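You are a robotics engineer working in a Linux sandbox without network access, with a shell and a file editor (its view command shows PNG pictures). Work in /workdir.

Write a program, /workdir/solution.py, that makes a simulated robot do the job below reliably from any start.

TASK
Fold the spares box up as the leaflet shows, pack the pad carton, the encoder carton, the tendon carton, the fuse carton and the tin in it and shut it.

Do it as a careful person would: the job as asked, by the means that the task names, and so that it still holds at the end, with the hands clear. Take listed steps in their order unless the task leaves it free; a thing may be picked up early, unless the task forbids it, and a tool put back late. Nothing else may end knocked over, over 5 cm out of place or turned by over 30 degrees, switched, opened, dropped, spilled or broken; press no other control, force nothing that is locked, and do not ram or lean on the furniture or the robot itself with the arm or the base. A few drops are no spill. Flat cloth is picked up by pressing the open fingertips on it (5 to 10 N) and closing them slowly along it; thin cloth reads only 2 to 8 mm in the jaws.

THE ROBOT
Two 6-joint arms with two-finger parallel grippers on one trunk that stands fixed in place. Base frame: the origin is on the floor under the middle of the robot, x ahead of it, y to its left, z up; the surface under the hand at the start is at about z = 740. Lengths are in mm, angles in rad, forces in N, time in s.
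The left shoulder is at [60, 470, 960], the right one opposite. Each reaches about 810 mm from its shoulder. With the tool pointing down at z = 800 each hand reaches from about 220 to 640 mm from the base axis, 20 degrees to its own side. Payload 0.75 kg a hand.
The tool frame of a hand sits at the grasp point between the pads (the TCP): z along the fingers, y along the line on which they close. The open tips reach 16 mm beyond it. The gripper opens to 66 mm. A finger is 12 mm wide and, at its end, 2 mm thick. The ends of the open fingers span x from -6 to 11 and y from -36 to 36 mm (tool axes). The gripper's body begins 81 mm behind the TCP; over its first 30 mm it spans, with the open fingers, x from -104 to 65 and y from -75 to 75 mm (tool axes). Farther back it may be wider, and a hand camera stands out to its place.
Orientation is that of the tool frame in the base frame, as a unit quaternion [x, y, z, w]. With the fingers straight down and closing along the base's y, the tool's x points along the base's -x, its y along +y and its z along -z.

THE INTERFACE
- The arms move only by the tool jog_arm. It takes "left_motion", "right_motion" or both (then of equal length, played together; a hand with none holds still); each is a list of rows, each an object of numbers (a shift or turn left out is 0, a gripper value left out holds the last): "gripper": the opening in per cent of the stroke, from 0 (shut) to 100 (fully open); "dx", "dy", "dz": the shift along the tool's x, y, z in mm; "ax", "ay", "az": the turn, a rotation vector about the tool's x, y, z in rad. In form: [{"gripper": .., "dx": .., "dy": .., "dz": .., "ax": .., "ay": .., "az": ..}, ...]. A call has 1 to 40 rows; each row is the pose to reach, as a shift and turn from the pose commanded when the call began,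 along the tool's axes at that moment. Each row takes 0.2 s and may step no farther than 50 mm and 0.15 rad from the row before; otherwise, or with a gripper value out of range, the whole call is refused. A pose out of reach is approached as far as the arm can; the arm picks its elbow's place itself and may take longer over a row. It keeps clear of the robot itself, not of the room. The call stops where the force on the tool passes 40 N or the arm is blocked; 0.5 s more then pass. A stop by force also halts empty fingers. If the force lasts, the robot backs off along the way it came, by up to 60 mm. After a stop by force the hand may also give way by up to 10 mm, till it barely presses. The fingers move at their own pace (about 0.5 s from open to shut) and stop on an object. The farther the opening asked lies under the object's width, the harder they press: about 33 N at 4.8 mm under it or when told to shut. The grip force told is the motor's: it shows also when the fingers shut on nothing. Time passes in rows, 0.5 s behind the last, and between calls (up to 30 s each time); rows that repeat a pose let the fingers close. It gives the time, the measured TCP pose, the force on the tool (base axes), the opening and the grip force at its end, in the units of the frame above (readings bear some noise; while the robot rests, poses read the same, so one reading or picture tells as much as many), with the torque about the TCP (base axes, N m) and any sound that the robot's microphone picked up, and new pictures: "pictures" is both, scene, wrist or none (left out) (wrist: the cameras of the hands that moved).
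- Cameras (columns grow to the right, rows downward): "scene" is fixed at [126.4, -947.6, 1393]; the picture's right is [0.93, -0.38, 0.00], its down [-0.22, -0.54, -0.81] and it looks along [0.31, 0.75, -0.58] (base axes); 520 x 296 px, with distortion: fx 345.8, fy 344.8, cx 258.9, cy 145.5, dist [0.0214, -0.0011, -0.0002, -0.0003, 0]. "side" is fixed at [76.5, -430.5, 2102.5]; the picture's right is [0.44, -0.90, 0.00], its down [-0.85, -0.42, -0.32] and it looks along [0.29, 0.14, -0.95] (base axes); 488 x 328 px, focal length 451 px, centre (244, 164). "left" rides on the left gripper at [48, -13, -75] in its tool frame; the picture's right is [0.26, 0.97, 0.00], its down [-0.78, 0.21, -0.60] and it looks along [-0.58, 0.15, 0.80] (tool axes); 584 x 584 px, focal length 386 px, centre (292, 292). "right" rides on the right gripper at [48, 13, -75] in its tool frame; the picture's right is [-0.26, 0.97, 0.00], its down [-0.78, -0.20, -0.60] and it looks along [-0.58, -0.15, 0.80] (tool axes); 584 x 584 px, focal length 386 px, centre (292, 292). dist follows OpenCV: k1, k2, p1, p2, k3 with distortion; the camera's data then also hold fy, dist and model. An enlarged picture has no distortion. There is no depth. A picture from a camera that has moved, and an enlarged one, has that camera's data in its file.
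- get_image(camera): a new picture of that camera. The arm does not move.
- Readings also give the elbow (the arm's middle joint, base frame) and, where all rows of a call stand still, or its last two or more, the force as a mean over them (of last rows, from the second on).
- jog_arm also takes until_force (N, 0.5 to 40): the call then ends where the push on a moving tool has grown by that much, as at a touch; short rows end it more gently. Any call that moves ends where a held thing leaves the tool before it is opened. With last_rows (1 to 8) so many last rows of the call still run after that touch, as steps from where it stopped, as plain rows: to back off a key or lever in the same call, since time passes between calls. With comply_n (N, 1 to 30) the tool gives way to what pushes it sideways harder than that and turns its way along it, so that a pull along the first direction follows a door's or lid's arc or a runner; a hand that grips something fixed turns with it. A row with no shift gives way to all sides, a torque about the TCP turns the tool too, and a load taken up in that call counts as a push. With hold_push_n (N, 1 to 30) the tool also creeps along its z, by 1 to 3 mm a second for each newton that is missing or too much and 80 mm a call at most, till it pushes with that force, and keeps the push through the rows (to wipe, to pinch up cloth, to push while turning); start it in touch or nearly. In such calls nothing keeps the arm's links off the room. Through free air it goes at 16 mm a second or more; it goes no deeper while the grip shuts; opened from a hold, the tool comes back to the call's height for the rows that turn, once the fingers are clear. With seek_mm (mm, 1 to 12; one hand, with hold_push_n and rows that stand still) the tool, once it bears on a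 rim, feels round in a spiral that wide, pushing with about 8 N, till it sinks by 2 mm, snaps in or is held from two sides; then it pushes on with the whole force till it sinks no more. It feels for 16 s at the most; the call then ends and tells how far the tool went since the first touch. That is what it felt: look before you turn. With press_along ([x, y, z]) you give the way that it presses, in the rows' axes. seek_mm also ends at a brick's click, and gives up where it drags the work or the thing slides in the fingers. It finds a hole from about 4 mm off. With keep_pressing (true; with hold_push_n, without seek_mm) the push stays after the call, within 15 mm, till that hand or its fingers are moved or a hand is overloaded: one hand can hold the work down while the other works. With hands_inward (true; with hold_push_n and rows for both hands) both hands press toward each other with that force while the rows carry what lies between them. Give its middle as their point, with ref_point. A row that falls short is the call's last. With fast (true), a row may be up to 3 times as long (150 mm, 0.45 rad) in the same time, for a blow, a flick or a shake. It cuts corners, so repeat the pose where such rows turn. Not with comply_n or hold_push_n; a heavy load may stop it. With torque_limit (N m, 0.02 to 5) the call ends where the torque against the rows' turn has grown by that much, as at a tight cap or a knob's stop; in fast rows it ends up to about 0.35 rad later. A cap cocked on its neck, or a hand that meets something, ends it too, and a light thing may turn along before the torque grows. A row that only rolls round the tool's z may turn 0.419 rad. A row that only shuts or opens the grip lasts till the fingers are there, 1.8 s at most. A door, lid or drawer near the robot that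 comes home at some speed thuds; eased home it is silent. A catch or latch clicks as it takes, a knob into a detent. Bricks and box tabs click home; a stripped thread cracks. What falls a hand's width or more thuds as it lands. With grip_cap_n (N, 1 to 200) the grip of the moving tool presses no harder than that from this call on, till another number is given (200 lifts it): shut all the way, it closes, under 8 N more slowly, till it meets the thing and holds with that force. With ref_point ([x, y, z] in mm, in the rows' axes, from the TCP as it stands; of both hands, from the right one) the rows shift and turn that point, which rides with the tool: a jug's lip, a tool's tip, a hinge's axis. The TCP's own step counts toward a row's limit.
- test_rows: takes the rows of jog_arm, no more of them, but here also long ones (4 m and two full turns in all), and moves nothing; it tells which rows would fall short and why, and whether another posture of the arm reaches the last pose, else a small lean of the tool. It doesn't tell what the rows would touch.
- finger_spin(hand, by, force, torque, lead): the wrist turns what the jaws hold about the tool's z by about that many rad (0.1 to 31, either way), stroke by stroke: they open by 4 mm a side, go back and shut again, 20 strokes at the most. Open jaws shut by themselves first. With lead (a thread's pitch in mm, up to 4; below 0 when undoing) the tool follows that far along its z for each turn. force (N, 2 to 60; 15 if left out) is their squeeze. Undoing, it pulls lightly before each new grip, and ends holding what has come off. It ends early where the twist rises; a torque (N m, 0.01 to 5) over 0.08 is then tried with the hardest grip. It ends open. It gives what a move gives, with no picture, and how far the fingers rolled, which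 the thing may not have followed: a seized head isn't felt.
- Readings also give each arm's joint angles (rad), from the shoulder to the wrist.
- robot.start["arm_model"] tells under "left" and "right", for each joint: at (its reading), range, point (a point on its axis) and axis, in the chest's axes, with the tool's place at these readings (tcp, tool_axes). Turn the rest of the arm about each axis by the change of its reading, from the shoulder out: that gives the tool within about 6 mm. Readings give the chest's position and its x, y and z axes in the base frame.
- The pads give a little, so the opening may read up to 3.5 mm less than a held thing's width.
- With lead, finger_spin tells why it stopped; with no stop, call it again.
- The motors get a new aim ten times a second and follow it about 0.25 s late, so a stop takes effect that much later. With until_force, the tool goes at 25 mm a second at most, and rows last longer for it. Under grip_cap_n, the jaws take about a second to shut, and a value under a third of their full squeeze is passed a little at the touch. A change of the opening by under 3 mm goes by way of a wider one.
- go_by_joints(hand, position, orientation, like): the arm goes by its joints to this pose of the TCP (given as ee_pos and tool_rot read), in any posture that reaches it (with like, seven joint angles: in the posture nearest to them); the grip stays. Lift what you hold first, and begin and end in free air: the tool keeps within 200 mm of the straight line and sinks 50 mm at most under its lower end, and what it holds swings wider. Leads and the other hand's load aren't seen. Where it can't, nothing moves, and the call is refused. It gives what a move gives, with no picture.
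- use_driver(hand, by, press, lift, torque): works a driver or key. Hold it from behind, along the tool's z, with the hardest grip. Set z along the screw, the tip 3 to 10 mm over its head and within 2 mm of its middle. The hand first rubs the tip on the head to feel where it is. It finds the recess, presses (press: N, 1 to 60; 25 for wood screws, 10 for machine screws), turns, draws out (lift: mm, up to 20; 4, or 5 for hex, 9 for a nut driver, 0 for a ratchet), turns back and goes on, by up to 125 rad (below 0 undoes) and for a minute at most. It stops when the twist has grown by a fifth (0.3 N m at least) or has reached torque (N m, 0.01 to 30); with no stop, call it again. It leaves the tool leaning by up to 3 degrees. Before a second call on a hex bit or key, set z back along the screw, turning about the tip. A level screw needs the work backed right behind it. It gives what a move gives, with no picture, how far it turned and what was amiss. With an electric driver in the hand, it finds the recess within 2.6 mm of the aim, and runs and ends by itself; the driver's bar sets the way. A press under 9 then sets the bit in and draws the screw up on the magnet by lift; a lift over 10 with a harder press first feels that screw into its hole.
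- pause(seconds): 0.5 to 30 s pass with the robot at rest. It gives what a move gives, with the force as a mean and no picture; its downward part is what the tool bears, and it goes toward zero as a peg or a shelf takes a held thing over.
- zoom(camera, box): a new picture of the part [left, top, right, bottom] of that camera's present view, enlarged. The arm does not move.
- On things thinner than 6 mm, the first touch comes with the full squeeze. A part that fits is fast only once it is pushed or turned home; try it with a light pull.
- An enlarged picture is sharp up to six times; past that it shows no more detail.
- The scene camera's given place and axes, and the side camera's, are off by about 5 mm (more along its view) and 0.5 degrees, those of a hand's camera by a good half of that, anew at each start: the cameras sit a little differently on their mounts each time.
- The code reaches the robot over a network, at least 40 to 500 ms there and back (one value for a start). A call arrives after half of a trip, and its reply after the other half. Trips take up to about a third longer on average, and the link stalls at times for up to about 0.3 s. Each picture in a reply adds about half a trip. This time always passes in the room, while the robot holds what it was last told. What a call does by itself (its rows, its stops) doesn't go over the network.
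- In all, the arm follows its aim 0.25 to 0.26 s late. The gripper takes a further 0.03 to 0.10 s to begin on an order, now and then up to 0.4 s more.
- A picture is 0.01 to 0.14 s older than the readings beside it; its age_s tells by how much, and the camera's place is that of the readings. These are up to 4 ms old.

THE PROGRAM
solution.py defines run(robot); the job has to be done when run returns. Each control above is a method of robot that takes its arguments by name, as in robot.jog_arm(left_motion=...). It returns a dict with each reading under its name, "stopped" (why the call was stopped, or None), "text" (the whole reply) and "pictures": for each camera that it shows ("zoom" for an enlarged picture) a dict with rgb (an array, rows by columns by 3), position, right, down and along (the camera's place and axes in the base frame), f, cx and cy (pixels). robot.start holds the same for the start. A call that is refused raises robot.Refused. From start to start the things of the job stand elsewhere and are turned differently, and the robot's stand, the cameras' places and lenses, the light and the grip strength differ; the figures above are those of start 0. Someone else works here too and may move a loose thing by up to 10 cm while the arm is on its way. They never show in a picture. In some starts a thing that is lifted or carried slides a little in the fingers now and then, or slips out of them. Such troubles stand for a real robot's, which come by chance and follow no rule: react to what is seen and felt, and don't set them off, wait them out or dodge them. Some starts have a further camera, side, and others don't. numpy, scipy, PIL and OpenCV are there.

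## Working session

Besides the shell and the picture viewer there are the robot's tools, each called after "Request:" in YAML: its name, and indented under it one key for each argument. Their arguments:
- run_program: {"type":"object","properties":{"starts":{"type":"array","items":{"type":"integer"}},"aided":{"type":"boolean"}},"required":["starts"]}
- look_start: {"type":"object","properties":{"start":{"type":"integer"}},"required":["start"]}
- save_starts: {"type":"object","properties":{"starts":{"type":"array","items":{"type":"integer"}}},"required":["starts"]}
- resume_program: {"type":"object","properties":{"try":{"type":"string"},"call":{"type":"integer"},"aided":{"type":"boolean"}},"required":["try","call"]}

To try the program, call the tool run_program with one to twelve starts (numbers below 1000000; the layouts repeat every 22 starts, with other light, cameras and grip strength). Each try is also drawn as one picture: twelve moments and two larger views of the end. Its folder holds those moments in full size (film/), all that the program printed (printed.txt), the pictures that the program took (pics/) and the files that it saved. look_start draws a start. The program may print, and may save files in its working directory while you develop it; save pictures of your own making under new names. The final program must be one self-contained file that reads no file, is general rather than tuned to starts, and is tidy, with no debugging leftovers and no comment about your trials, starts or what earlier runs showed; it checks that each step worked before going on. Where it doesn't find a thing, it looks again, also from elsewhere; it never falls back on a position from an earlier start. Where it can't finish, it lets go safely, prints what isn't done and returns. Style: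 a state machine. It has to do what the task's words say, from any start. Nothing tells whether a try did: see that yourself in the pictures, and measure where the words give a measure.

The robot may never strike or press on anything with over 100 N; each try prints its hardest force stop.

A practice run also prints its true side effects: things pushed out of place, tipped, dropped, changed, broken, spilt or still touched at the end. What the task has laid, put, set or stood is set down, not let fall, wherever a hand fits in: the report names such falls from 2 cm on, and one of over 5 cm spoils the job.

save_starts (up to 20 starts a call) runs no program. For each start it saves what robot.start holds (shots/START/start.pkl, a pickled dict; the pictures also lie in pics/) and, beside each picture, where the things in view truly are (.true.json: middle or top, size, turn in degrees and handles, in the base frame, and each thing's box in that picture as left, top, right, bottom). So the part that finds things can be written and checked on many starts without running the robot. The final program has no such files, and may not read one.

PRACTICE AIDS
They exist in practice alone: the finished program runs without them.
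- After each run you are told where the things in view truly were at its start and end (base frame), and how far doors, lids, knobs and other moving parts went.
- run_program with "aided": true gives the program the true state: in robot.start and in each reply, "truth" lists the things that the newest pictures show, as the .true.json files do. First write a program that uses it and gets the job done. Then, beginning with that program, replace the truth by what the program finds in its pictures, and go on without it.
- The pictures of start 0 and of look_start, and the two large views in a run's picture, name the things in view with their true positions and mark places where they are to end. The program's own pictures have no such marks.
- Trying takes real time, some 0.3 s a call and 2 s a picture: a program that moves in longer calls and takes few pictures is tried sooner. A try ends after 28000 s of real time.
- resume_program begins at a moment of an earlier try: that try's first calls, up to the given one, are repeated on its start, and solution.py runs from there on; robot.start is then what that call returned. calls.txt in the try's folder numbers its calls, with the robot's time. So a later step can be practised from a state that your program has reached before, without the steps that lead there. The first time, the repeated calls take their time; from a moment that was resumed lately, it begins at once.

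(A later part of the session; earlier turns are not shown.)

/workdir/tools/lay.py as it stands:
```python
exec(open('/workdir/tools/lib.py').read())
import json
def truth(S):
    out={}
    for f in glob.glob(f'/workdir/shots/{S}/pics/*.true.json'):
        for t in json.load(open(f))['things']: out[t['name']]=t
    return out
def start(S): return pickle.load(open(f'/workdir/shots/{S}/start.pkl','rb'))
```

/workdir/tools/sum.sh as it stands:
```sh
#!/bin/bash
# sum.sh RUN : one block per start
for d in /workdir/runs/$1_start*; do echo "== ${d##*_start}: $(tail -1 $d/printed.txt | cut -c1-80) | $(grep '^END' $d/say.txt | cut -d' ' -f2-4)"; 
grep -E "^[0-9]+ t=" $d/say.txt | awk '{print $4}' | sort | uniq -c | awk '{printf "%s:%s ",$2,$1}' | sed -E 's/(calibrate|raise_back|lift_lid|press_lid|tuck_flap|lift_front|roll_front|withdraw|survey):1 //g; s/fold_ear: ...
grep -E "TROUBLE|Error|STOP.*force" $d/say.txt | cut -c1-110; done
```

```bash
cd /workdir; sed -n 331,600p src/g_moves.py; cat src/z_dev.py
```

```text
        self.grip(arm, 40)
        self.move(arm, [shifted(arm.aimed, stance.way(35, 35))])
        self.tracker.loosen(4)

    def roll_front(self):
        """Rolls the inner wall over and down between the left jaws; the right hand presses its tabs home."""
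        arm, most = self.left, 46

        def straddle(stance, front, curl):
            rim = np.interp(front + curl, [225, 270], [8, 75])
            reach = np.interp(curl, [50, 100], [32, 37])
            inner = on_panel("inner", reach, front=front, rim=rim, inner=curl - rim) - (86.6, 0)
            outer = vec(CARD / 2 + 23 * cosd(front) / sind(max(front, 10)), 24)
            lean = np.clip(-slope(outer - inner), 0, most)
            opening = min(STROKE, (outer - inner) @ direction(-lean) if lean < most else (inner - outer)[1] / sind(most))
            return stance.pose(*inner, -lean, opening / 2), opening

        def squeeze(stance, z, opening, pitch, lean=0.0):
            aside = turn(stance.way(1, 0), np.radians(pitch), stance.point(0, z))
            return aside @ stance.pose(CARD / 2, z, -lean, -opening / 2)

        def now():
            return self.angle("front"), self.angle("rim") + self.angle("inner")

        def outside(stance, distance):
            hand = straddle(stance, now()[0] - 14, now()[1] - 10)[0]
            return shifted(hand, (Z - hand[:3, 2]) * distance)

        stances = [Stance(self.tracker, "front", arm, station, 0) for station in (20, 12, 4)]
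        stance, pitch = self.easiest(((s, pitch), arm, [outside(s, 28), straddle(s, 86, 130)[0], squeeze(s, 9, 10, pitch)],
                                      (20 - s.station) / 4 + (20 - pitch) / 2) for s in stances for pitch in (20, 16, 12))
        self.approach(arm, lambda: outside(stance, 28), STROKE)
        front, curl = now()
        self.move(arm, [outside(stance, 0)], speed=70)
        for crease, angle, spread in (("front", 60, 20), ("rim", 25, 20), ("inner", 65, 25)):
            self.tracker.expect(crease, angle, spread)
        curl = np.clip(curl, 42, 100)
        self.follow(arm, [straddle(stance, angle, curl) for angle in np.linspace(front - 8, 80, 9)])
        over = [straddle(stance, np.interp(c, [40, 70, 115, 130], [80, 83, 84, 87]), c)
                for c in np.r_[np.arange(curl + 4, 110, 6), np.arange(110, 131, 4)]]
        force = self.steer(arm, over, 7, stance.way(-0.8, -1.2), 0.3)
        arm.busy = True
        self.unhold(self.right)
        self.rest(self.right)
        self.steer(arm, [straddle(stance, 89, c) for c in np.linspace(134, 150, 4)], 6, force * (0.3, 0.3, 1), 0.3)
        self.follow(arm, [(squeeze(stance, z, opening, pitch * share), opening, -Z * 2) for z, opening, share in (
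            (20, 29, 0.15), (17, 26, 0.3), (14, 24, 0.5), (12, 22, 0.7), (11, 18, 0.85), (10, 14, 1))])
        self.follow(arm, [(squeeze(stance, 9, 10, pitch), 7, -Z)] * 5, grip_cap_n=20)
        locked = self.press_rim()
        self.follow(arm, [(shifted(squeeze(stance, 14 + 8 * k, 16 + 50 * k, pitch * (1 - k), 8 * k), stance.way(2 + 28 * k, 0)),
                           16 + 50 * k) for k in (0, 0.2, 0.4, 0.6, 0.8, 1, 1)], grip_cap_n=200)
        self.move(arm, [shifted(arm.aimed, stance.way(*way)) for way in ((3, 25), (10, 90))], speed=80)
        arm.busy = False
        self.tracker.loosen(8)
        if locked:
            self.tracker.lock(TRAY)
        else:
            for crease, angle, spread in (("front", 52, 6), ("rim", 36, 4), ("inner", 73, 6)):
                self.tracker.expect(crease, angle, spread)

    def press_rim(self):
        """Presses on the front wall's top while the left jaws hold it lightly; tells whether both tabs clicked."""
        arm, clicks = self.right, self.clicks

        def at(y, z, x, lean, roll):
            return self.leaning((x - max(z - 72, 0) / 2, y, z), -X, lean, roll)

        way = self.easiest((way, arm, [at(81, z, *way) for z in (107, 54, 30)], (25 - way[1]) / 8 + abs(way[0] + 55) / 20)
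                           for way in itertools.product((-66, -55, -45, -35), (25, 21, 17, 13), (-np.pi / 2, np.pi / 2)))
        self.fly(arm, at(81, 107, *way), 0)
        for y, squeeze in ((81, 4), (78, 6), (84, 3), (80, 9)):
            self.grip(self.left, 12)
            self.grip(self.left, 7, grip_cap_n=squeeze)
            self.move(arm, [at(y, 68, *way)], speed=60)
            self.settle(arm)
            self.follow(arm, [(at(y, z, *way), 0) for z in (62, 59, 57)])
            for force in (6, 11, 15):
                if self.clicks < clicks + 2 and arm.pose[2, 3] > TABLE + 49:
                    self.follow(arm, [(at(y, 54, *way), 0, -Z * force)] * 4)
            self.follow(arm, [(at(y, z, *way), 0) for z in (56, 60, 66)])
            if self.clicks >= clicks + 2:
                break
        self.move(arm, [at(81, 110, *way)])
        self.rest(arm)
        return self.clicks >= clicks + 2

    # ---- the lid

    def elevation(self):
        """The angle at which the lid's far crease stands over the table, seen from the back wall's foot."""
        y, z = on_panel("lid", breadth("lid"), -CARD / 2, back=self.angle("back"), lid=self.angle("lid"))
        return slope((-86.7 - y, z - CARD / 2))

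    def raise_back(self):
        """Creases the back wall by swinging the lid up on its flap; it sags again when let go."""
        left, right = self.left, self.right
        wall = self.stance("front", lambda s: [s.pose(-3.4, 90), s.pose(-3.4, 33)], [left])
        self.approach(left, lambda: wall.pose(-3.4, 90), 36)
        self.move(left, [wall.pose(-3.4, 35)])
        self.grip(left, 0)
        left.busy = True
        low, bend = self.elevation(), np.clip(self.angle("flap") + 5, 60, 75)
        up = [(back, bend - 0.3 * back) for back in np.linspace(low, 70, 8)]
        flap = self.stance("flap", lambda s: [s.holding(22, back=b, flap=f) for b, f in up[::3] + up[-1:]], [right])

        def before(distance):
            return flap.holding(22 + distance, back=low, flap=bend)

        self.approach(right, lambda: before(55), 30)
        self.tracker.expect("back", 22, 10)
        self.move(right, [before(0)], speed=70)
        self.grip(right, 0)
        self.check_card(right)
        self.move(right, [flap.holding(22, back=b, flap=f) for b, f in up], speed=70, free=False)
        self.call("pause", seconds=2)
        self.move(right, [flap.holding(22, back=b, flap=f) for b, f in ((55, 52), (40, 58), (26, 60))], speed=70, free=False)
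        self.grip(right, 50)
        self.move(right, [flap.holding(75, back=26, flap=60)])
        self.let_go(left, 36)
        left.busy = False
        self.tracker.expect("lid", 2, 3)
        self.tracker.expect("flap", 60, 4)

    @staticmethod
    def upper_finger(stance, point, lean, opening=STROKE):
        """The hand behind the box, its upper finger at a point (y, z) of the box frame."""
        return stance.pose(-86.7 - point[0], point[1], -lean, opening / 2), opening

    def on_lid(self, stance, lid, back=90, reach=55, off=0.0):
        """The hand with one finger on the lid and the other behind the back wall."""
        lean = np.interp(back + lid - 90, [30, 57, 85], [50, 41, 14])
        return self.upper_finger(stance, on_panel("lid", reach, off, back=back, lid=lid), lean)[0]

    def lift_lid(self):
        """Brings the lid up and well over with the right hand, while the left keeps the box from sliding away."""
        left, right = self.left, self.right
        wall = self.stance("front", lambda s: [s.pose(25, 80, -40), s.pose(4, 40, -40)], [left])
        self.approach(left, lambda: wall.pose(25, 80, -40), 0)
        self.move(left, [wall.pose(15, 42, -40), wall.pose(4, 40, -40)], speed=50)
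        left.busy = True

        def under(stance, back, below=0.0):
            lean = np.interp(back, [15, 40], [42, 50])
            end = on_panel("lid", breadth("lid"), back=back)
            point = end + 20 * direction(lean - 90) - (11 + below) * direction(lean)
            return self.upper_finger(stance, point, lean, np.interp(back, [35, 70], [0, STROKE]))

        start, back, lid = self.elevation(), self.angle("back"), self.angle("lid")
        shovel = np.linspace(start, 86, 24) if start < 55 else []
        stance = self.stance("back", lambda s: [under(s, angle)[0] for angle in shovel[::8]]
                             + [self.on_lid(s, angle) for angle in (0, 57, 85)], [right])
        if len(shovel):
            self.approach(right, lambda: shifted(under(stance, self.elevation(), 12)[0], stance.way(35, 50)), 0)
            self.move(right, [under(stance, self.elevation(), 12)[0]])
            path = [self.on_lid(stance, 0, 88, 120, 4), self.on_lid(stance, 0, 90, 53, 2)]
            lid = 0
        else:
            self.approach(right, lambda: self.on_lid(stance, lid, back, 75, 30), STROKE)
            path = [self.on_lid(stance, lid, back, 55, 6), self.on_lid(stance, lid - 10, 88)]
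        self.tracker.expect("back", 50, 25)
        self.tracker.expect("lid", 30, 20)
        right.busy = True
        if len(shovel):
            self.follow(right, [under(stance, angle) for angle in shovel])
        self.move(right, path, speed=60, free=False)
        self.move(right, [self.on_lid(stance, angle) for angle in np.linspace(min(lid, 50), 57, 8)], speed=30, free=False)
        self.move(left, [wall.pose(45, 60, -40), wall.pose(55, 150, -40)])
        left.busy = False
        self.tracker.expect("back", 90, 1.5)
        self.tracker.expect("lid", 54, 5)
        self.tracker.expect("flap", min(self.angle("flap"), 66), 4)
        self.tracker.loosen(6)

    def tuck_flap(self):
        """Pushes the flap in with the left fingers, shut, while the right hand brings the lid down."""
        left, right, lean, reach = self.left, self.right, -42, 24

        def touching(stance, lid, flap, off=0.0):
            y, z = on_panel("flap", reach, off + 1.5, back=90, lid=lid, flap=flap)
            return stance.pose(y - 86.6, z, lean)

        def pushing(lid, flap, force):
            point = on_panel("flap", reach, back=90, lid=lid, flap=flap)
            return touching(stance, lid, flap), 0, stance.way(*unit(HINGE - point)) * force

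        def now():
            return self.angle("back") + self.angle("lid") - 90, self.angle("flap")

        hinge = min((each for each, _ in self.stances("back", [right])), key=lambda s: apart(self.on_lid(s, 57), right.pose)[1])
        stance = self.stance("front", lambda s: [touching(s, 54, 60, 35), touching(s, 62, 116), touching(s, 80, 116)], [left])
        if now()[0] > 66:
            self.move(right, [self.on_lid(hinge, angle) for angle in (75, 66, 57)], speed=30, spin=0.3, free=False)
            for crease, angle, spread in (("back", 88, 2), ("lid", 59, 5), ("flap", 60, 6)):
                self.tracker.expect(crease, angle, spread)
            self.inspect(left)
        self.approach(left, lambda: touching(stance, *now(), 35), 0)
        lid, flap = now()
        self.move(left, [touching(stance, lid, flap, 10)], speed=60)
        self.settle(left)
        self.tracker.expect("back", 70, 20)
        self.tracker.expect("lid", 65, 25)
        self.move(left, [touching(stance, lid, flap), touching(stance, lid + 5, flap + 3)], speed=25, free=False)
        self.follow(left, [pushing(lid + 6, a, np.interp(a, [flap, 110], [0.5, 3.5])) for a in np.linspace(flap + 6, 116, 14)])
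        force = -Z * 2
        for angle in np.arange(78, lid + 7, -2.9)[::-1]:
            self.follow(left, [pushing(angle - less, 116, np.interp(angle, [62, 76], [3.5, 2.5])) for less in (1.4, 0)])
            force = self.steer(right, [(self.on_lid(hinge, angle), STROKE)] * 2, 8, force)
        self.steer(right, [(self.on_lid(hinge, angle), STROKE) for angle in (80, 81, 82, 82)], 8, force)
        self.move(left, [shifted(left.pose, stance.way(25, 14))], speed=25, free=False)
        self.move(left, [stance.pose(35, 130, lean)])
        self.tracker.loosen(5)
        for crease, angle, spread in (("back", 89, 2), ("lid", 83, 4), ("flap", 95, 22)):
            self.tracker.expect(crease, angle, spread)

    def press_lid(self):
        """Presses the lid's front down, and takes both hands off."""
        left, right = self.left, self.right
        stance = self.stance("front", lambda s: [s.pose(-37, 115, -10), s.pose(-37, 53, -10)], [left])
        self.fly(left, stance.pose(-37, 115, -10), 0)
        self.move(left, [stance.pose(-37, 58, -10)], speed=40, free=False)
        self.follow(left, [(stance.pose(-37, 53.5, -10), 0, -Z * force) for force in (0, 1) + (2.5,) * 16])
        left.busy = True
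        if right.busy:
            self.move(right, [shifted(right.pose, stance.way(-0.6 * d, d)) for d in (8, 40, 95)])
            right.busy = False
        self.unhold(left)
        for crease, angle, spread in (("back", 89.5, 3), ("lid", 92, 6), ("flap", 89, 3)):
            self.tracker.expect(crease, angle, spread)
# ---------------------------------------------------------------- DEV ONLY
import pickle, base64, zlib, traceback, time as _time
np.set_printoptions(suppress=True, linewidth=250, precision=1)
STOP_AT = None; VERBOSE = (); SNAP = None
TN={('side',1):'left side',('side',-1):'right side','inner':'inner wall','rim':'wall top','front':'front wall','back':'back wall','lid':'lid','flap':'lid flap',('wing',1):'left lid wing',('wing',-1):'right lid wing',
    ('ear',1,1):'left front ear',('ear',-1,1):'right front ear',('ear',1,-1):'left back ear',('ear',-1,-1):'right back ear'}
def short(c): return c if isinstance(c,str) else c[0][0]+''.join('+' if k>0 else '-' for k in c[1:])
def say(*a):
    with open('say.txt', 'a') as f: print(*a, file=f)

class Spy:
    def __init__(s, robot, n0=0):
        s._r = robot; s.start = robot.start; s.Refused = robot.Refused; s.n = n0; s.log = []; s.truth = {}; s.fresh = {}; s.t = 0; s.job = None; s.last = {}
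        s.note(robot.start)
    def note(s, r):
        s.fresh = {t['name'].replace('spares box ', ''): t for t in r.get('truth') or []}
        s.truth.update(s.fresh); s.t = r.get('time_s', s.t); s.last.update({k: v for k, v in r.items() if k not in ('pictures', 'truth')})
    def __getattr__(s, name):
        f = getattr(s._r, name)
        def g(**kw):
            r = f(**kw); s.n += 1; s.note(r)
            if r.get('stopped'): say('  STOP', s.n, r['stopped'][:90], [r.get(a + '_contact_force') for a in ('left', 'right')])
            for l in r['text'].split('\n'):
                if l.startswith('heard') or 'out of reach' in l: say('  ', s.n, l[:200])
            return r
        return g

class DevJob(Job):
    op = ''
    def truebox(g):
        b = g.robot.truth.get('spares box'); return vec(b['centre'][0], b['centre'][1], wrap(np.radians(b['yaw'] + 180))) if b else None
    def true_angles(g):
        return {c: g.robot.fresh[n]['now'] for c, n in TN.items() if 'now' in g.robot.fresh.get(n, {})}
    def status(g):
        T = g.true_angles(); A = g.tracker.angles; S = dict(zip(CREASES, np.degrees(g.tracker.spread[3:17]))); tb = g.truebox()
        s = ' '.join(f"{short(c)}={A[c]:.0f}" + (f"~{S[c]:.0f}" if S[c] > 2.5 else '') + (f"({T[c]:.0f})" if c in T and abs(T[c] - A[c]) > 1.5 else '') for c in CREASES if abs(A[c]) > 2.5 or abs(T.get(c, 0)) > 2.5)
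        tilt = g.robot.fresh.get('spares box', {}).get('tilt')
        return f"box {g.tracker.place * (1, 1, 57.3)}" + (f" err {(g.tracker.place - tb) * (1, 1, 57.3)}" if tb is not None else '') + (f' TILT {tilt}' if tilt and tilt > 1 else '') + ' ' + s
    def fit(g, views, search=True):
        before = g.tracker.x.copy(), g.tracker.cov.astype(np.float32); ok = super().fit(views, search); mis = [g.tracker.mismatch(v) for v in views]
        g.robot.log.append(dict(n=g.robot.n, views=[(v.camera, v.n, getattr(v, 'motors', None)) for v in views], search=search, before=before, after=g.tracker.x.copy(), mis=mis, truth=g.true_angles(), box=g.truebox(), op=g.op))
        say(f"   {g.robot.n} look {''.join(v.camera[0] for v in views)} mis={mis}", g.status()); return ok
    def view(g, arm=None, picture=None):
        v = super().view(arm, picture); v.n = 0 if picture else g.robot.n; return v
    def sight(g, arm, item):
        off = super().sight(arm, item); t = g.robot.truth.get(item.name)
        say(f"   {g.robot.n} sight {item.name} {item.place * (1, 1, 57.3)} q {item.q:.2f} off {off:.0f}", '' if not t else f"err {item.place[:2] - t['centre'][:2]} {(np.degrees(item.place[2]) - t['yaw'] + 90) % 180 - 90:.0f}"); return off
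    def check_contents(g):
        ok = super().check_contents(); B = np.linalg.inv(g.tracker.box)
        say('   contents', *[f"{i.name[:3]} {i.q:.2f} {carry(B, (*i.place[:2], 0))[:2] if i.packed else ''}" for i in g.items]); return ok
    def spot(g, item, views):
        ok = super().spot(item, views); t = g.robot.truth.get(item.name); say(f"   spot {item.name[:3]} {item.q:.2f}", item.place[:2] if ok else '', t['centre'][:2] if t else ''); return ok
    def tell(g, arm, tag=''):
        B = np.linalg.inv(g.tracker.box); p = B @ arm.pose; a = B @ arm.aimed; r = g.robot.last; b = g.robot.fresh.get('spares box', {})
        say(f"     {g.robot.n} {arm.name[0]} {tag} {f'[other w={g.other(arm).width} g={r.get(g.other(arm).name + "_grasp_force")}]' if g.other(arm).busy and g.other(arm).width > 1 else ''} at {p[:3, 3]} d {(p - a)[:3, 3]} w={arm.width}/{arm.opening:.0f} g={r.get(arm.name + '_grasp_force')} |", ' '.join(f'{short(c)}={v:.1f}' if c in ('front', 'rim', 'inner') else f'{short(c)}={v:.0f}' for c, v in g.true_angles().items() if abs(v) > 2.5), b.get('centre', ''), b.get('tilt', ''))
    def play(g, arm, track, free=True, **options):
        try: super().play(arm, track, free, **options)
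        finally:
            if g.op in VERBOSE or 'all' in VERBOSE: g.tell(arm, 'free' if free else '')
    def follow(g, arm, steps, **options):
        if g.op in VERBOSE and len(steps[-1]) > 2 and len(steps) < 3: say('        F', np.linalg.inv(g.tracker.box)[:3, :3] @ steps[-1][2])
        super().follow(arm, steps, **options)
    def easiest(g, plans):
        c = super().easiest(plans); s = c[0] if isinstance(c, tuple) else c
        if isinstance(s, Stance): say(f"     stance {s.arm.name[0]} {short(s.crease)} {s.station} {s.roll:.0f}", c[1] if isinstance(c, tuple) else '')
        elif g.op in VERBOSE: say('     way', c)
        return c
    def snap(g):
        d = {k: v for k, v in g.__dict__.items() if k not in ('robot', 'cameras', 'left', 'right', 'tracker', 'table', 'items')}
        items = [{k: v for k, v in i.__dict__.items() if k in ('place', 'base', 'packed', 'refuted')} for i in g.items]
        pickle.dump(dict(n=g.robot.n, own=d, items=items, start=g.robot.start0, **{k: getattr(g, k).__dict__ for k in ('left', 'right', 'tracker', 'table')}), open(f'snap_{g.robot.n:03d}_{g.state}.pkl', 'wb'))
        pickle.dump(g.robot.log, open('log.pkl', 'wb'))

_find = Item.find
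def _f(s, *a, **k):
    p, s.q = _find(s, *a, **k); return p, s.q
Item.find = _f
def _state(name):
    def f(g):
        g.snap()
        if STOP_AT and STOP_AT(g): raise SystemExit
        return getattr(Job, name)(g)
    return f
def _op(name):
    def f(g, *a, **k):
        say(f"{g.robot.n} t={g.robot.t:.0f} {g.state} {name}", *[x.name if hasattr(x, 'name') else f'{x.arm.name[0]} {x.item.name} lean {x.cost * 15:.0f}' if isinstance(x, Grasp) else x for x in a if not callable(x)])
        old, g.op = g.op, name
        try: return getattr(Job, name)(g, *a, **k)
        except Trouble as e: say('  TROUBLE', g.robot.n, name, e); raise
        finally: g.op = old
    return f
for _n in Job.STEPS: setattr(DevJob, _n, _state(_n))
for _n in 'calibrate survey withdraw search transfer hold tip_up stand overfold slide fold_ear lift_front roll_front raise_back lift_lid tuck_flap press_lid'.split(): setattr(DevJob, _n, _op(_n))

def experiment(g): g.run()

def run(robot):
    st = pickle.loads(zlib.decompress(base64.b64decode(SNAP))) if SNAP else None
    spy = Spy(robot, st['n'] if st else 0); now = spy.start
    if st: spy.start = st['start']
    spy.start0 = {k: v for k, v in spy.start.items() if k not in ('truth', 'text')}
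    spy.start0['pictures'] = {k: dict(p, rgb=np.zeros((584, 584, 3), np.uint8) if k in ('left', 'right') else None) for k, p in spy.start['pictures'].items()}
    if not st: open('start0.z', 'wb').write(zlib.compress(pickle.dumps(spy.start0)))
    spy.start0['pictures'] = {k: dict(p, rgb=None) for k, p in spy.start0['pictures'].items()}
    if st: spy.start = dict(spy.start, pictures={k: dict(p, rgb=np.zeros((584, 584, 3), np.uint8)) for k, p in spy.start['pictures'].items()})
    g = DevJob(spy)
    if st:
        g.__dict__.update(st['own'])
        for k in ('left', 'right', 'tracker', 'table'): getattr(g, k).__dict__.update(st[k])
        for i, d in zip(g.items, st['items']): i.__dict__.update(d)
    t0 = _time.time()
    try: experiment(g)
    except SystemExit: pass
    except Exception: say('\n'.join(l for l in traceback.format_exc().split('\n') if '~~' not in l and '^^' not in l)[-900:])
    finally:
        g.snap(); say('END', g.robot.n, g.state, f't={g.robot.t:.0f} real={_time.time() - t0:.0f} cpu={_time.process_time():.0f}', g.status())
```

```bash
cd /workdir; cat src/h_carry.py; cat tools/feas.py
```

```text
# ---------------------------------------------------------------- carrying the cartons and the tin

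LEANS = (0, 10, -10, 20, -20, 28, -28, 36, -36, 43, -43, 49, -49)


class Grasp:
    """A hand on an item: turned by `spin` from across its width, and leaning round its jaws' line."""

    def __init__(self, arm, item, spin, lean):
        self.arm, self.item, self.spin = arm, item, np.radians(spin)
        self.width = item.size[0 if spin % 180 else 1]
        self.wide = min(STROKE, self.width + 22)
        self.hand = on_table((0, 0, self.spin), 11.5 - TABLE) @ hand_pose((0, 0, 0), -Z, Y) @ turn(Y, np.radians(lean)) @ pose(6 * Z)
        self.cost = abs(lean) / 15

    def at(self, place, height):
        return on_table(place, height) @ self.hand

    def descent(self, place):
        return [self.at(place, height) for height in (0, 35, 70)]


class Carrying(Folding):
    """Finds the loose things, sets them aside, and lays them in the box."""

    def in_box(self, item):
        """The item's outline in the box frame."""
        return carry(np.linalg.inv(self.tracker.box), item.points())

    def lay(self, item, place):
        item.place = place
        item.base = CARD * self.table.footprint([self.tracker.box])[self.table.cells(place)] * (np.abs(self.in_box(item)[:, 1]).max() < 200)

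    def spot(self, item, views):
        """Looks for an item all over the table; tells whether the views show it."""
        grid = self.table.GRID + Z * item.size[2] / 2

        def beyond(place, distance):
            return np.linalg.norm(grid[..., :2] - place[:2], axis=-1) > distance

        def in_reach(places):
            return self.table.holds(places, 5) & (places[..., 0] < 720) & (places[..., 1] > -460)

        allowed = np.all([in_reach(grid)] + [beyond(place, 35) for place in item.refuted], axis=0)
        found = [(None, 0)]
        for view in views:
            colour = view.plan(item.colour(view), grid)
            likely = (cv2.blur(colour, (7, 7)) - cv2.blur(colour, (21, 21))) * allowed
            for _ in range(4):
                if likely.max() > 0.2:
                    centre = grid[np.unravel_index(likely.argmax(), likely.shape)]
                    found.append(item.find(view, centre[:2], 24, 3, in_reach))
                    likely *= beyond(centre, 45)
        place, quality = max(found, key=lambda entry: entry[1])
        if quality > 0.53:
            self.lay(item, place)
        return quality > 0.53

    def look(self, arm):
        """Also notices things that someone has moved."""
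        view = super().look(arm)
        for item in self.items:
            if item.place is not None and not item.packed and item.share(view, item.colour(view), item.place) < 0.2:
                place, quality = item.find(view, item.place[:2], 110, 5, self.table.holds)
                if quality > 0.62:
                    self.lay(item, place)
                elif item.share(view, view.bare, item.place) > 0.9:
                    item.place = None
        return view

    def search(self, item):
        """Looks for an item from the scene's camera, then from more and more places of both hands."""
        item.place = None
        for arm in (self.left, self.right) * 3:
            self.make_way(arm)
            if self.spot(item, [self.view()]):
                return
            for centre in self.random.permutation([(350, 250), (560, 200), (450, -60)] if arm is self.left else [(500, -120), (450, -380)]):
                for q in self.viewpoints(arm, [vec(*centre, TABLE)], 12, (330, 430))[:1]:
                    self.fly(arm, arm.fk(q), margin=40)
                    if self.spot(item, [self.view(arm)]):
                        return
        item.refuted = []
        raise Trouble(f"the {item.name} is nowhere to be seen")

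    def sight(self, arm, item):
        """Corrects an item's place by a picture from where the hand is; tells by how far it was off."""
        view, guess = self.view(arm), item.place
        place, _ = item.find(view, guess[:2], 110, 3, self.table.holds)
        place, quality = item.find(view, place[:2], 8, 1.2)
        if quality < 0.46:
            item.refuted.append(guess)
            item.place = None
            raise Trouble(f"the {item.name} is not where it was")
        item.refuted = []
        place[2] = guess[2] + (0 if item.round else wrap(2 * (place[2] - guess[2])) / 2)
        self.lay(item, place)
        return np.abs((place - guess) * (1, 1, 60)).max()

    def grasps(self, item):
        """The ways in which an item can be picked up where it lies, with their costs, the easiest first."""
        spins = range(0, 360, 15) if item.round else (0, 180) if item.size[0] > 56 else (0, 90, 180, 270)
        found = []
        for arm in (self.left, self.right):
            obstacles = self.obstacles(arm, item, planning=True)
            for spin, lean in itertools.product(spins, LEANS):
                grasp = Grasp(arm, item, spin, lean)
                poses = grasp.descent(item.place)
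                cost = arm.strain(poses) + grasp.cost + 2 * (grasp.width > 52)
                if cost < 30:
                    room = min(gap(hand, hand_blocks(grasp.wide), obstacles) for hand in poses[::2])
                    found += [(cost + cramp(room, 12), grasp)] * int(room > 1)
        return sorted(found, key=lambda entry: entry[0])

    def slot(self, item):
        """The item's place (x, y) in the box: its own, or the nearest free one if another thing has got there."""
        half = np.abs(rot(Z * item.slot[2]) @ item.size)[:2] / 2
        places = level_grid(item.slot[:2], 100, 4).reshape(-1, 3)[:, :2]
        places = places[np.all(np.abs(places) <= np.maximum((54, 70) - half, np.abs(item.slot[:2])), axis=1)]
        cost = np.linalg.norm(places - item.slot[:2], axis=1)
        for outline in [self.in_box(each)[:, :2] for each in self.items if each.packed]:
            overlap = np.minimum(places + half, outline.max(axis=0)) - np.maximum(places - half, outline.min(axis=0))
            cost += np.maximum(overlap + 1, 0).prod(axis=1)
        return places[cost.argmin()]

    def packing(self, item, box):
        """The easiest way (cost, grasp, place) to lay an item in its slot with the jaws across the box, if any."""
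        plans, heading, slot = [], np.arctan2(box[1, 0], box[0, 0]), carry(box, (*self.slot(item), 0))
        for cost, grasp in self.grasps(item):
            for jaws in (np.pi / 2, -np.pi / 2):
                yaw = jaws - grasp.spin
                if item.round or abs(np.sin(yaw - item.slot[2])) < 0.1:
                    place = vec(*slot[:2], heading + yaw)
                    plans.append((cost + grasp.arm.strain(grasp.descent(place)), grasp, place))
        return sorted((plan for plan in plans if plan[0] < 30), key=lambda plan: plan[0])[:12]

    def pack_plan(self, item):
        plans = []
        for cost, grasp, place in self.packing(item, self.tracker.box):
            obstacles = self.obstacles(grasp.arm, item, planning=True)
            room = min(gap(grasp.at(place, height), hand_blocks(grasp.width + 6), obstacles) for height in (CARD, 30))
            plans += [(cost + cramp(room, 8), grasp, place)] * int(room > -4)
        return min(plans, key=lambda plan: plan[0], default=None)

    def park_plan(self, item, zone):
        """The easiest way (cost, grasp, place) to set an item outside the zone, where it can be packed from."""
        table, here = self.table, item.place
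        others = table.paint([each.points() for each in self.items if each is not item and each.place is not None])
        room = table.room(zone | cv2.dilate(others, kernel(7)))
        spots = table.GRID[::3, ::3][room[::3, ::3] >= item.size[1] / 2 + 5][:, :2]
        grasps, plans = self.grasps(item), []
        for arm in (self.left, self.right):
            far = np.linalg.norm(spots - arm.shoulder[:2], axis=1)
            toll = (np.maximum(np.abs(far - 440) - 70, 0) / 45) ** 2 + np.linalg.norm(spots - here[:2], axis=1) / 250
            toll += np.maximum(item.radius + 12 - room[table.cells(spots)], 0) / 12
            chosen = []
            for i in np.argsort(toll):
                if len(chosen) < 8 and all(np.linalg.norm(spots[i] - spots[k]) > 35 for k in chosen):
                    chosen.append(i)
            for cost, grasp in [entry for entry in grasps if entry[1].arm is arm][:5]:
                for i, twist in itertools.product(chosen, np.radians(np.arange(-180, 180, 20))):
                    place = vec(*spots[i], here[2] + twist)
                    edge = room[table.cells(item.points(place))].min()
                    if edge >= 5:
                        total = cost + toll[i] + abs(twist) / 2 + arm.strain([grasp.at(place, 0)]) + cramp(edge)
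                        plans += [(total, grasp, place)] * int(total < 60)
        best, station = None, on_table(self.station("lid"))
        for cost, grasp, place in sorted(plans, key=lambda plan: plan[0])[:120]:
            if best is None or cost < best[0] - 2:
                obstacles = self.obstacles(grasp.arm, item, planning=True)
                cost += grasp.arm.strain(grasp.descent(place)) / 10
                cost += cramp(min(gap(grasp.at(place, h), hand_blocks(grasp.wide), obstacles) for h in (0, 45)), 12)
                item.place = place
                onward = self.packing(item, station)
                item.place = here
                cost += onward[0][0] / 4 if onward else 25
                best = (cost, grasp, place) if cost < (best[0] if best else np.inf) else best
        return best

    def transfer(self, grasp, place, into_box):
        """Picks an item up and sets it down at the place, unless a close look shows that it has moved."""
        arm, item = grasp.arm, grasp.item
        self.make_way(arm)
        self.fly(arm, grasp.at(item.place, item.base + 65), grasp.wide)
        if self.sight(arm, item) > 14:
            return
        self.move(arm, [grasp.at(item.place, item.base + 28)])
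        self.settle(arm)
        if self.sight(arm, item) > 8:
            self.lift(arm, 40)
            return
        self.move(arm, [grasp.at(item.place, item.base)], speed=60)
        self.grip(arm, 0, grip_cap_n=200)
        self.check_load(grasp)
        arm.load = carry(np.linalg.inv(grasp.hand), np.vstack([item.top, item.top * (1, 1, 0)]))
        self.move(arm, [grasp.at(item.place, 32)], speed=80)
        item.place, base = None, CARD * into_box
        self.fly(arm, grasp.at(place, 68 if into_box else 32), margin=11)
        self.check_load(grasp)
        self.settle(arm, 2)
        self.move(arm, [grasp.at(place, 26 if into_box else 10)], speed=70)
        self.settle(arm)
        self.move(arm, [grasp.at(place, base + 0.5)], speed=30)
        self.check_load(grasp)
        arm.load, item.place, item.base, item.packed = None, place, base, into_box
        self.grip(arm, min(STROKE, arm.width + (8 if into_box else 18)))
        self.lift(arm, 70)

    @staticmethod
    def check_load(grasp):
        if np.abs(grasp.item.size - grasp.arm.width).min() > 7:
            grasp.arm.load = None
            raise Trouble(f"the {grasp.item.name} is not in the jaws")
# feasibility of each move round the stations: feas.py part(0/1)
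import sys; _p=int(sys.argv[1]); sys.argv=sys.argv[:1]
exec(open('/workdir/tools/dry.py').read().split("for S in [int")[0])
jobs=[]
class Rec(Dry):
    def fly(g,arm,there,opening=None,margin=0): g.play(arm,[(arm.solve(there),arm.opening if opening is None else opening,0)])
    def inspect(g,arm): g.look(arm)
    def easiest(g,plans):
        plans=list(plans); c=Job.easiest(g,plans); p=[p for p in plans if p[0] is c][0]; g.worst=max(g.worst,p[1].strain(p[2])+p[3]); return c
def rec(name):
    def f(g,*a):
        g.op=name
        if getattr(g,'recording',0): jobs.append((name,a,copy.deepcopy((g,a))))
        return getattr(Job,name)(g,*a)
    return f
for n in 'hold tip_up stand overfold fold_ear lift_front roll_front raise_back lift_lid tuck_flap press_lid'.split(): setattr(Rec,n,rec(n))
g=Rec(Fake(6)); g.T=truth(6); g.odd=[]; g.moves=0; g.op=''; g.recording=1; g.robot.start_=None
g.run(); seen=set()
for k,(name,a,st) in enumerate(jobs):
    key=(name,str([x.name if hasattr(x,'name') else x for x in a]))
    if key in seen: continue
    seen.add(key)
    if k%2!=_p: continue
    out=[]
    for x in (345,355,365,375,385,395,405):
        s=''
        for yaw in (-9,-5,0,5,9):
            w=0
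            for y in (-64,-26):
                h,b=copy.deepcopy(st); h.recording=0; h.items=[]; h.worst=0; h.tracker.x[:3]=x,y,np.radians(yaw)
                for arm in (h.left,h.right):
                    if arm.busy and name not in ('tuck_flap','press_lid'): arm.busy=False
                    elif arm.busy:
                        q=arm.ik(h.tracker.box@np.linalg.inv(st[0].tracker.box)@arm.aimed)
                        if q is not None: arm.goal=q; arm.motors=q.copy()
                try: getattr(h,name)(*b); w=max(w,h.worst)
                except Trouble as e: w=99
            s+='X' if w==99 else str(min(9,int(w/2)))
        out.append(s)
    print(f'{name:10s} {key[1]:32s}',*out,flush=True)
```

```bash
cd /workdir; cat tools/reg.py tools/sub.py tools/dry.py; tools/sum.sh 085 | head -90
```

```text
# reg.py RUN:START ... : replays all looks, prints outliers and a score
import sys; _a=sys.argv[1:]; sys.argv=sys.argv[:1]
exec(open('/workdir/tools/rp.py').read().split("if __name__")[0])
from multiprocessing import Pool
def one(a):
    run,S=a.split(':'); R=Replay(run,S); out=[]
    first=min(k for k in R.snaps if k>0)
    for e in R.log:
        if not e['search'] or e['box'] is None: continue
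        try: g,vs,e=R.look(e['n'])
        except Exception as x: continue
        if not hasattr(g.tracker,'locked'): g.tracker.locked=set()
        ok=g.fit(vs,True); d=g.tracker.place-e['box']; d[2]=wrap(d[2]); A=g.tracker.angles
        ce=[abs(A[c]-t) for c,t in e['truth'].items() if c not in('rim','inner') and not(c[0]=='ear')]
        out.append((a,e['n'],np.hypot(*d[:2]),abs(d[2])*57.3,max(ce+[0]),max(g.tracker.mismatch(v) for v in vs if v.arm),errs(g,e)))
    return out
if __name__=='__main__':
    rows=[r for o in Pool(2).map(one,_a) for r in o]; M=np.array([r[2:6] for r in rows])
    for r in rows:
        if r[2]>6 or r[3]>2 or r[4]>7 or r[5]>900: print(r[0],r[1],'mis',r[5],r[6][:110])
    print(len(rows),'mean',M.mean(axis=0).round(2).tolist(),'p90',np.percentile(M,90,axis=0).round(2).tolist())
def sub(p,*pairs):
    p='/workdir/src/'+p+'.py' if '/' not in p else p
    s=open(p).read()
    for a,b in pairs:
        assert s.count(a)>=1,(p,a); s=s.replace(a,b)
    open(p,'w').write(s)
# kinematic dry run: dry.py [-v] layouts...
exec(open('/workdir/tools/lay.py').read())
import traceback
V='-v' in sys.argv
class Fake:
    class Refused(Exception): pass
    def __init__(s,S): s.start=start(S)
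class Dry(Job):
    rows=0; worst=0
    def note(g,*a):
        if V: print('  ',*a)
    def call(g,*a,**k): return {}
    def anchor(g,arm): arm.told=arm.tcp
    def play(g,arm,track,free=True,**o):
        arm.force=20; arm.told=arm.tcp; g.rows+=len(track)+2.5; arm.goal,arm.opening,_=track[-1]; arm.motors=arm.goal.copy(); arm.width=max(arm.opening,2)
    def check_card(g,arm): pass
    def check_load(g,grasp): grasp.arm.width=grasp.width
    def look(g,arm):
        g.rows+=12; k=g.tracker; k.reset(k.BOX,k.x[k.BOX],WANTED[k.BOX]/2)
        if g.op=='roll_front' and g.angle('rim')>20: k.lock(TRAY)
    def sight(g,arm,item): g.rows+=12; return 0
    def survey(g): pass
    def check_contents(g): return True
    def easiest(g,plans):
        plans=list(plans); c=super().easiest(plans); p=[p for p in plans if p[0] is c][0]; st=p[1].strain(p[2]); room=min(gap(h,BODY,g.obstacles(p[1],planning=True)) for h in p[2])
        s=c[0] if isinstance(c,tuple) else c
        t=f"{g.op} {p[1].name[0]} {(s.crease,s.station,round(s.roll)) if isinstance(s,Stance) else ''} {c[1] if isinstance(c,tuple) else ''} strain {st:.1f} room {room:.0f}"
        g.note(t)
        if st>4.5 or room<7 or (g.op=='tip_up' and c[1]<38): g.odd.append(t)
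        return c
    def transfer(g,gr,pl,into):
        item=gr.item; c=gr.arm.strain([gr.at(item.place,0)])+gr.arm.strain([gr.at(pl,0)]); t=f"{item.name[:3]} {gr.arm.name[0]} lean {gr.cost*15:.0f} {np.round(item.place[:2])}->{np.round(pl[:2])} cost {c:.0f}"; g.note(t); g.moves+=1
        if c>12: g.odd.append(t)
        super().transfer(gr,pl,into)
    def get_ready(g):
        st=g.robot.start; T=g.T; t=T['spares box']; k=g.tracker; k.reset(k.PLACE,(*t['centre'][:2],wrap(np.radians(t['yaw']+180))),(1,1,.005)); k.reset(k.RIG,0,np.r_[[1e-4]*12,[.1,.1,.1,1e-4,1e-4,1e-4]*2,[6,6,6,.008,.008,.008]])
        v=g.view(picture=st['pictures']['scene']); k.fit([v],False); g.table.note(v,k.box)
        for a in (g.left,g.right):
            try: g.table.note(g.view(a,st['pictures'][a.name]),k.box)
            except Trouble: pass
        k.fix_rig()
        for it in g.items: g.lay(it,vec(*T[it.name]['centre'][:2],np.radians(T[it.name]['yaw'])))
        for a in (g.right,g.left): g.rest(a,margin=60)
        return 'fold_sides'
def _op(name):
    def f(g,*a,**k): g.op=name; return getattr(Job,name)(g,*a,**k)
    return f
for n in 'hold tip_up stand overfold slide fold_ear lift_front roll_front raise_back lift_lid tuck_flap press_lid'.split(): setattr(Dry,n,_op(n))
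for S in [int(a) for a in sys.argv[1:] if a!='-v'] or range(22):
    g=Dry(Fake(S)); g.T=truth(S); g.odd=[]; g.moves=0; g.op=''; t0=time.time(); print('==',S,end=' ')
    try: g.run()
    except Exception: print(traceback.format_exc()[-700:])
    print(f'   t={g.rows/5:.0f} cpu={time.time()-t0:.0f} moves={g.moves}',' ; '.join(g.odd))
== 72: The box is folded, packed and shut. | 777 None t=1420
hold:4 overfold:4 roll_front:2 slide:4 stand:6 survey:3 tip_up:12 transfer:9 withdraw:3 
  STOP 493 stopped in row 9 (right hand): the force on the tool passed its limit at 40 N (the reading [[0.6, 0
  TROUBLE 493 overfold stopped in row 9 (right hand): the force on the tool passed its limit at 40 N (the read
  TROUBLE 575 stand the right hand has not got the card
== 74: The box is folded, packed and shut. | 781 None t=1434
hold:3 overfold:4 press_lid:2 search:1 slide:6 stand:5 survey:5 tip_up:11 transfer:11 withdraw:4 
  TROUBLE 76 transfer the tendon carton is not where it was
  TROUBLE 475 stand the right hand has not got the card
  STOP 509 stopped in row 9 (right hand): the force on the tool passed its limit at 40 N (the reading [[2.0, -
  TROUBLE 509 overfold stopped in row 9 (right hand): the force on the tool passed its limit at 40 N (the read
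== 75: The box is folded, packed and shut. | 852 None t=1767
hold:6 overfold:4 roll_front:4 slide:3 stand:6 tip_up:11 transfer:7 
== 76: Trouble with the lid's wings and flap: the box does not look as it should. | 500 fold_lid_flaps t=1010
hold:3 overfold:2 search:1 slide:3 stand:2 survey:7 tip_up:12 transfer:7 withdraw:7 
  TROUBLE 66 transfer the tendon carton is not where it was
  TROUBLE 146 slide the right hand has not got the card
  TROUBLE 423 tip_up the box does not look as it should
  TROUBLE 436 tip_up the box does not look as it should
  TROUBLE 463 tip_up the box does not look as it should
  TROUBLE 476 tip_up the box does not look as it should
  TROUBLE 489 tip_up the box does not look as it should
== 77: Trouble with the lid's wings and flap: no hand can reach the work. | 422 fold_lid_flaps t=814
hold:3 overfold:2 slide:1 stand:2 survey:7 tip_up:13 transfer:3 withdraw:7 
  TROUBLE 361 tip_up no hand can reach the work
  TROUBLE 372 tip_up no hand can reach the work
  TROUBLE 382 tip_up no hand can reach the work
  TROUBLE 392 tip_up no hand can reach the work
  TROUBLE 402 tip_up no hand can reach the work
  TROUBLE 408 tip_up no hand can reach the work
  TROUBLE 415 tip_up no hand can reach the work
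== 78: Trouble with the lid's wings and flap: no hand can reach the work. | 479 fold_lid_flaps t=976
hold:4 overfold:2 roll_front:2 slide:2 stand:2 survey:7 tip_up:13 transfer:3 withdraw:7 
  TROUBLE 421 tip_up no hand can reach the work
  TROUBLE 428 tip_up no hand can reach the work
  TROUBLE 439 tip_up no hand can reach the work
  TROUBLE 448 tip_up no hand can reach the work
  TROUBLE 459 tip_up no hand can reach the work
  TROUBLE 469 tip_up no hand can reach the work
== 79: The box is folded, packed and shut. | 768 None t=1309
hold:4 overfold:4 roll_front:2 slide:5 stand:4 survey:2 tip_up:12 transfer:9 withdraw:2 
  TROUBLE 481 stand the right hand has not got the card
== 81: The box is folded, packed and shut. | 756 None t=1605
hold:4 overfold:4 roll_front:2 slide:2 stand:4 survey:2 tip_up:11 transfer:9 withdraw:2 
  STOP 514 stopped in row 8 (right hand): the force on the tool passed its limit at 40 N (the reading [[0.4, -
  TROUBLE 514 overfold stopped in row 8 (right hand): the force on the tool passed its limit at 40 N (the read
== 82: The box is folded, packed and shut. | 756 None t=1711
hold:4 overfold:4 roll_front:2 slide:4 stand:5 survey:4 tip_up:15 transfer:6 withdraw:4 
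  TROUBLE 81 stand the right hand has not got the card
  TROUBLE 99 slide the right hand has not got the card
  TROUBLE 174 stand the right hand has not got the card
== 84: Trouble with the lid's wings and flap: the box does not look as it should. | 467 fold_lid_flaps t=1000
hold:3 overfold:2 slide:1 stand:2 survey:7 tip_up:13 transfer:5 withdraw:7 
  TROUBLE 378 tip_up the box does not look as it should
  TROUBLE 391 tip_up the box does not look as it should
  TROUBLE 404 tip_up the box does not look as it should
  TROUBLE 417 tip_up the box does not look as it should
  TROUBLE 430 tip_up the box does not look as it should
  TROUBLE 443 tip_up the box does not look as it should
  TROUBLE 456 tip_up the box does not look as it should
== 85: The box is folded, packed and shut. | 798 None t=1465
hold:5 overfold:4 roll_front:3 search:1 slide:2 stand:4 survey:2 tip_up:14 transfer:8 withdraw:2 
  TROUBLE 39 transfer the pad carton is not where it was
== 86: The box is folded, packed and shut. | 738 None t=1333
hold:3 overfold:4 slide:2 stand:5 survey:2 tip_up:15 transfer:10 withdraw:2 
  STOP 481 stopped in row 10 (right hand): the force on the tool passed its limit at 40 N (the readin [[-0.3, 
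  TROUBLE 481 overfold stopped in row 10 (right hand): the force on the tool passed its limit at 40 N (the rea
```

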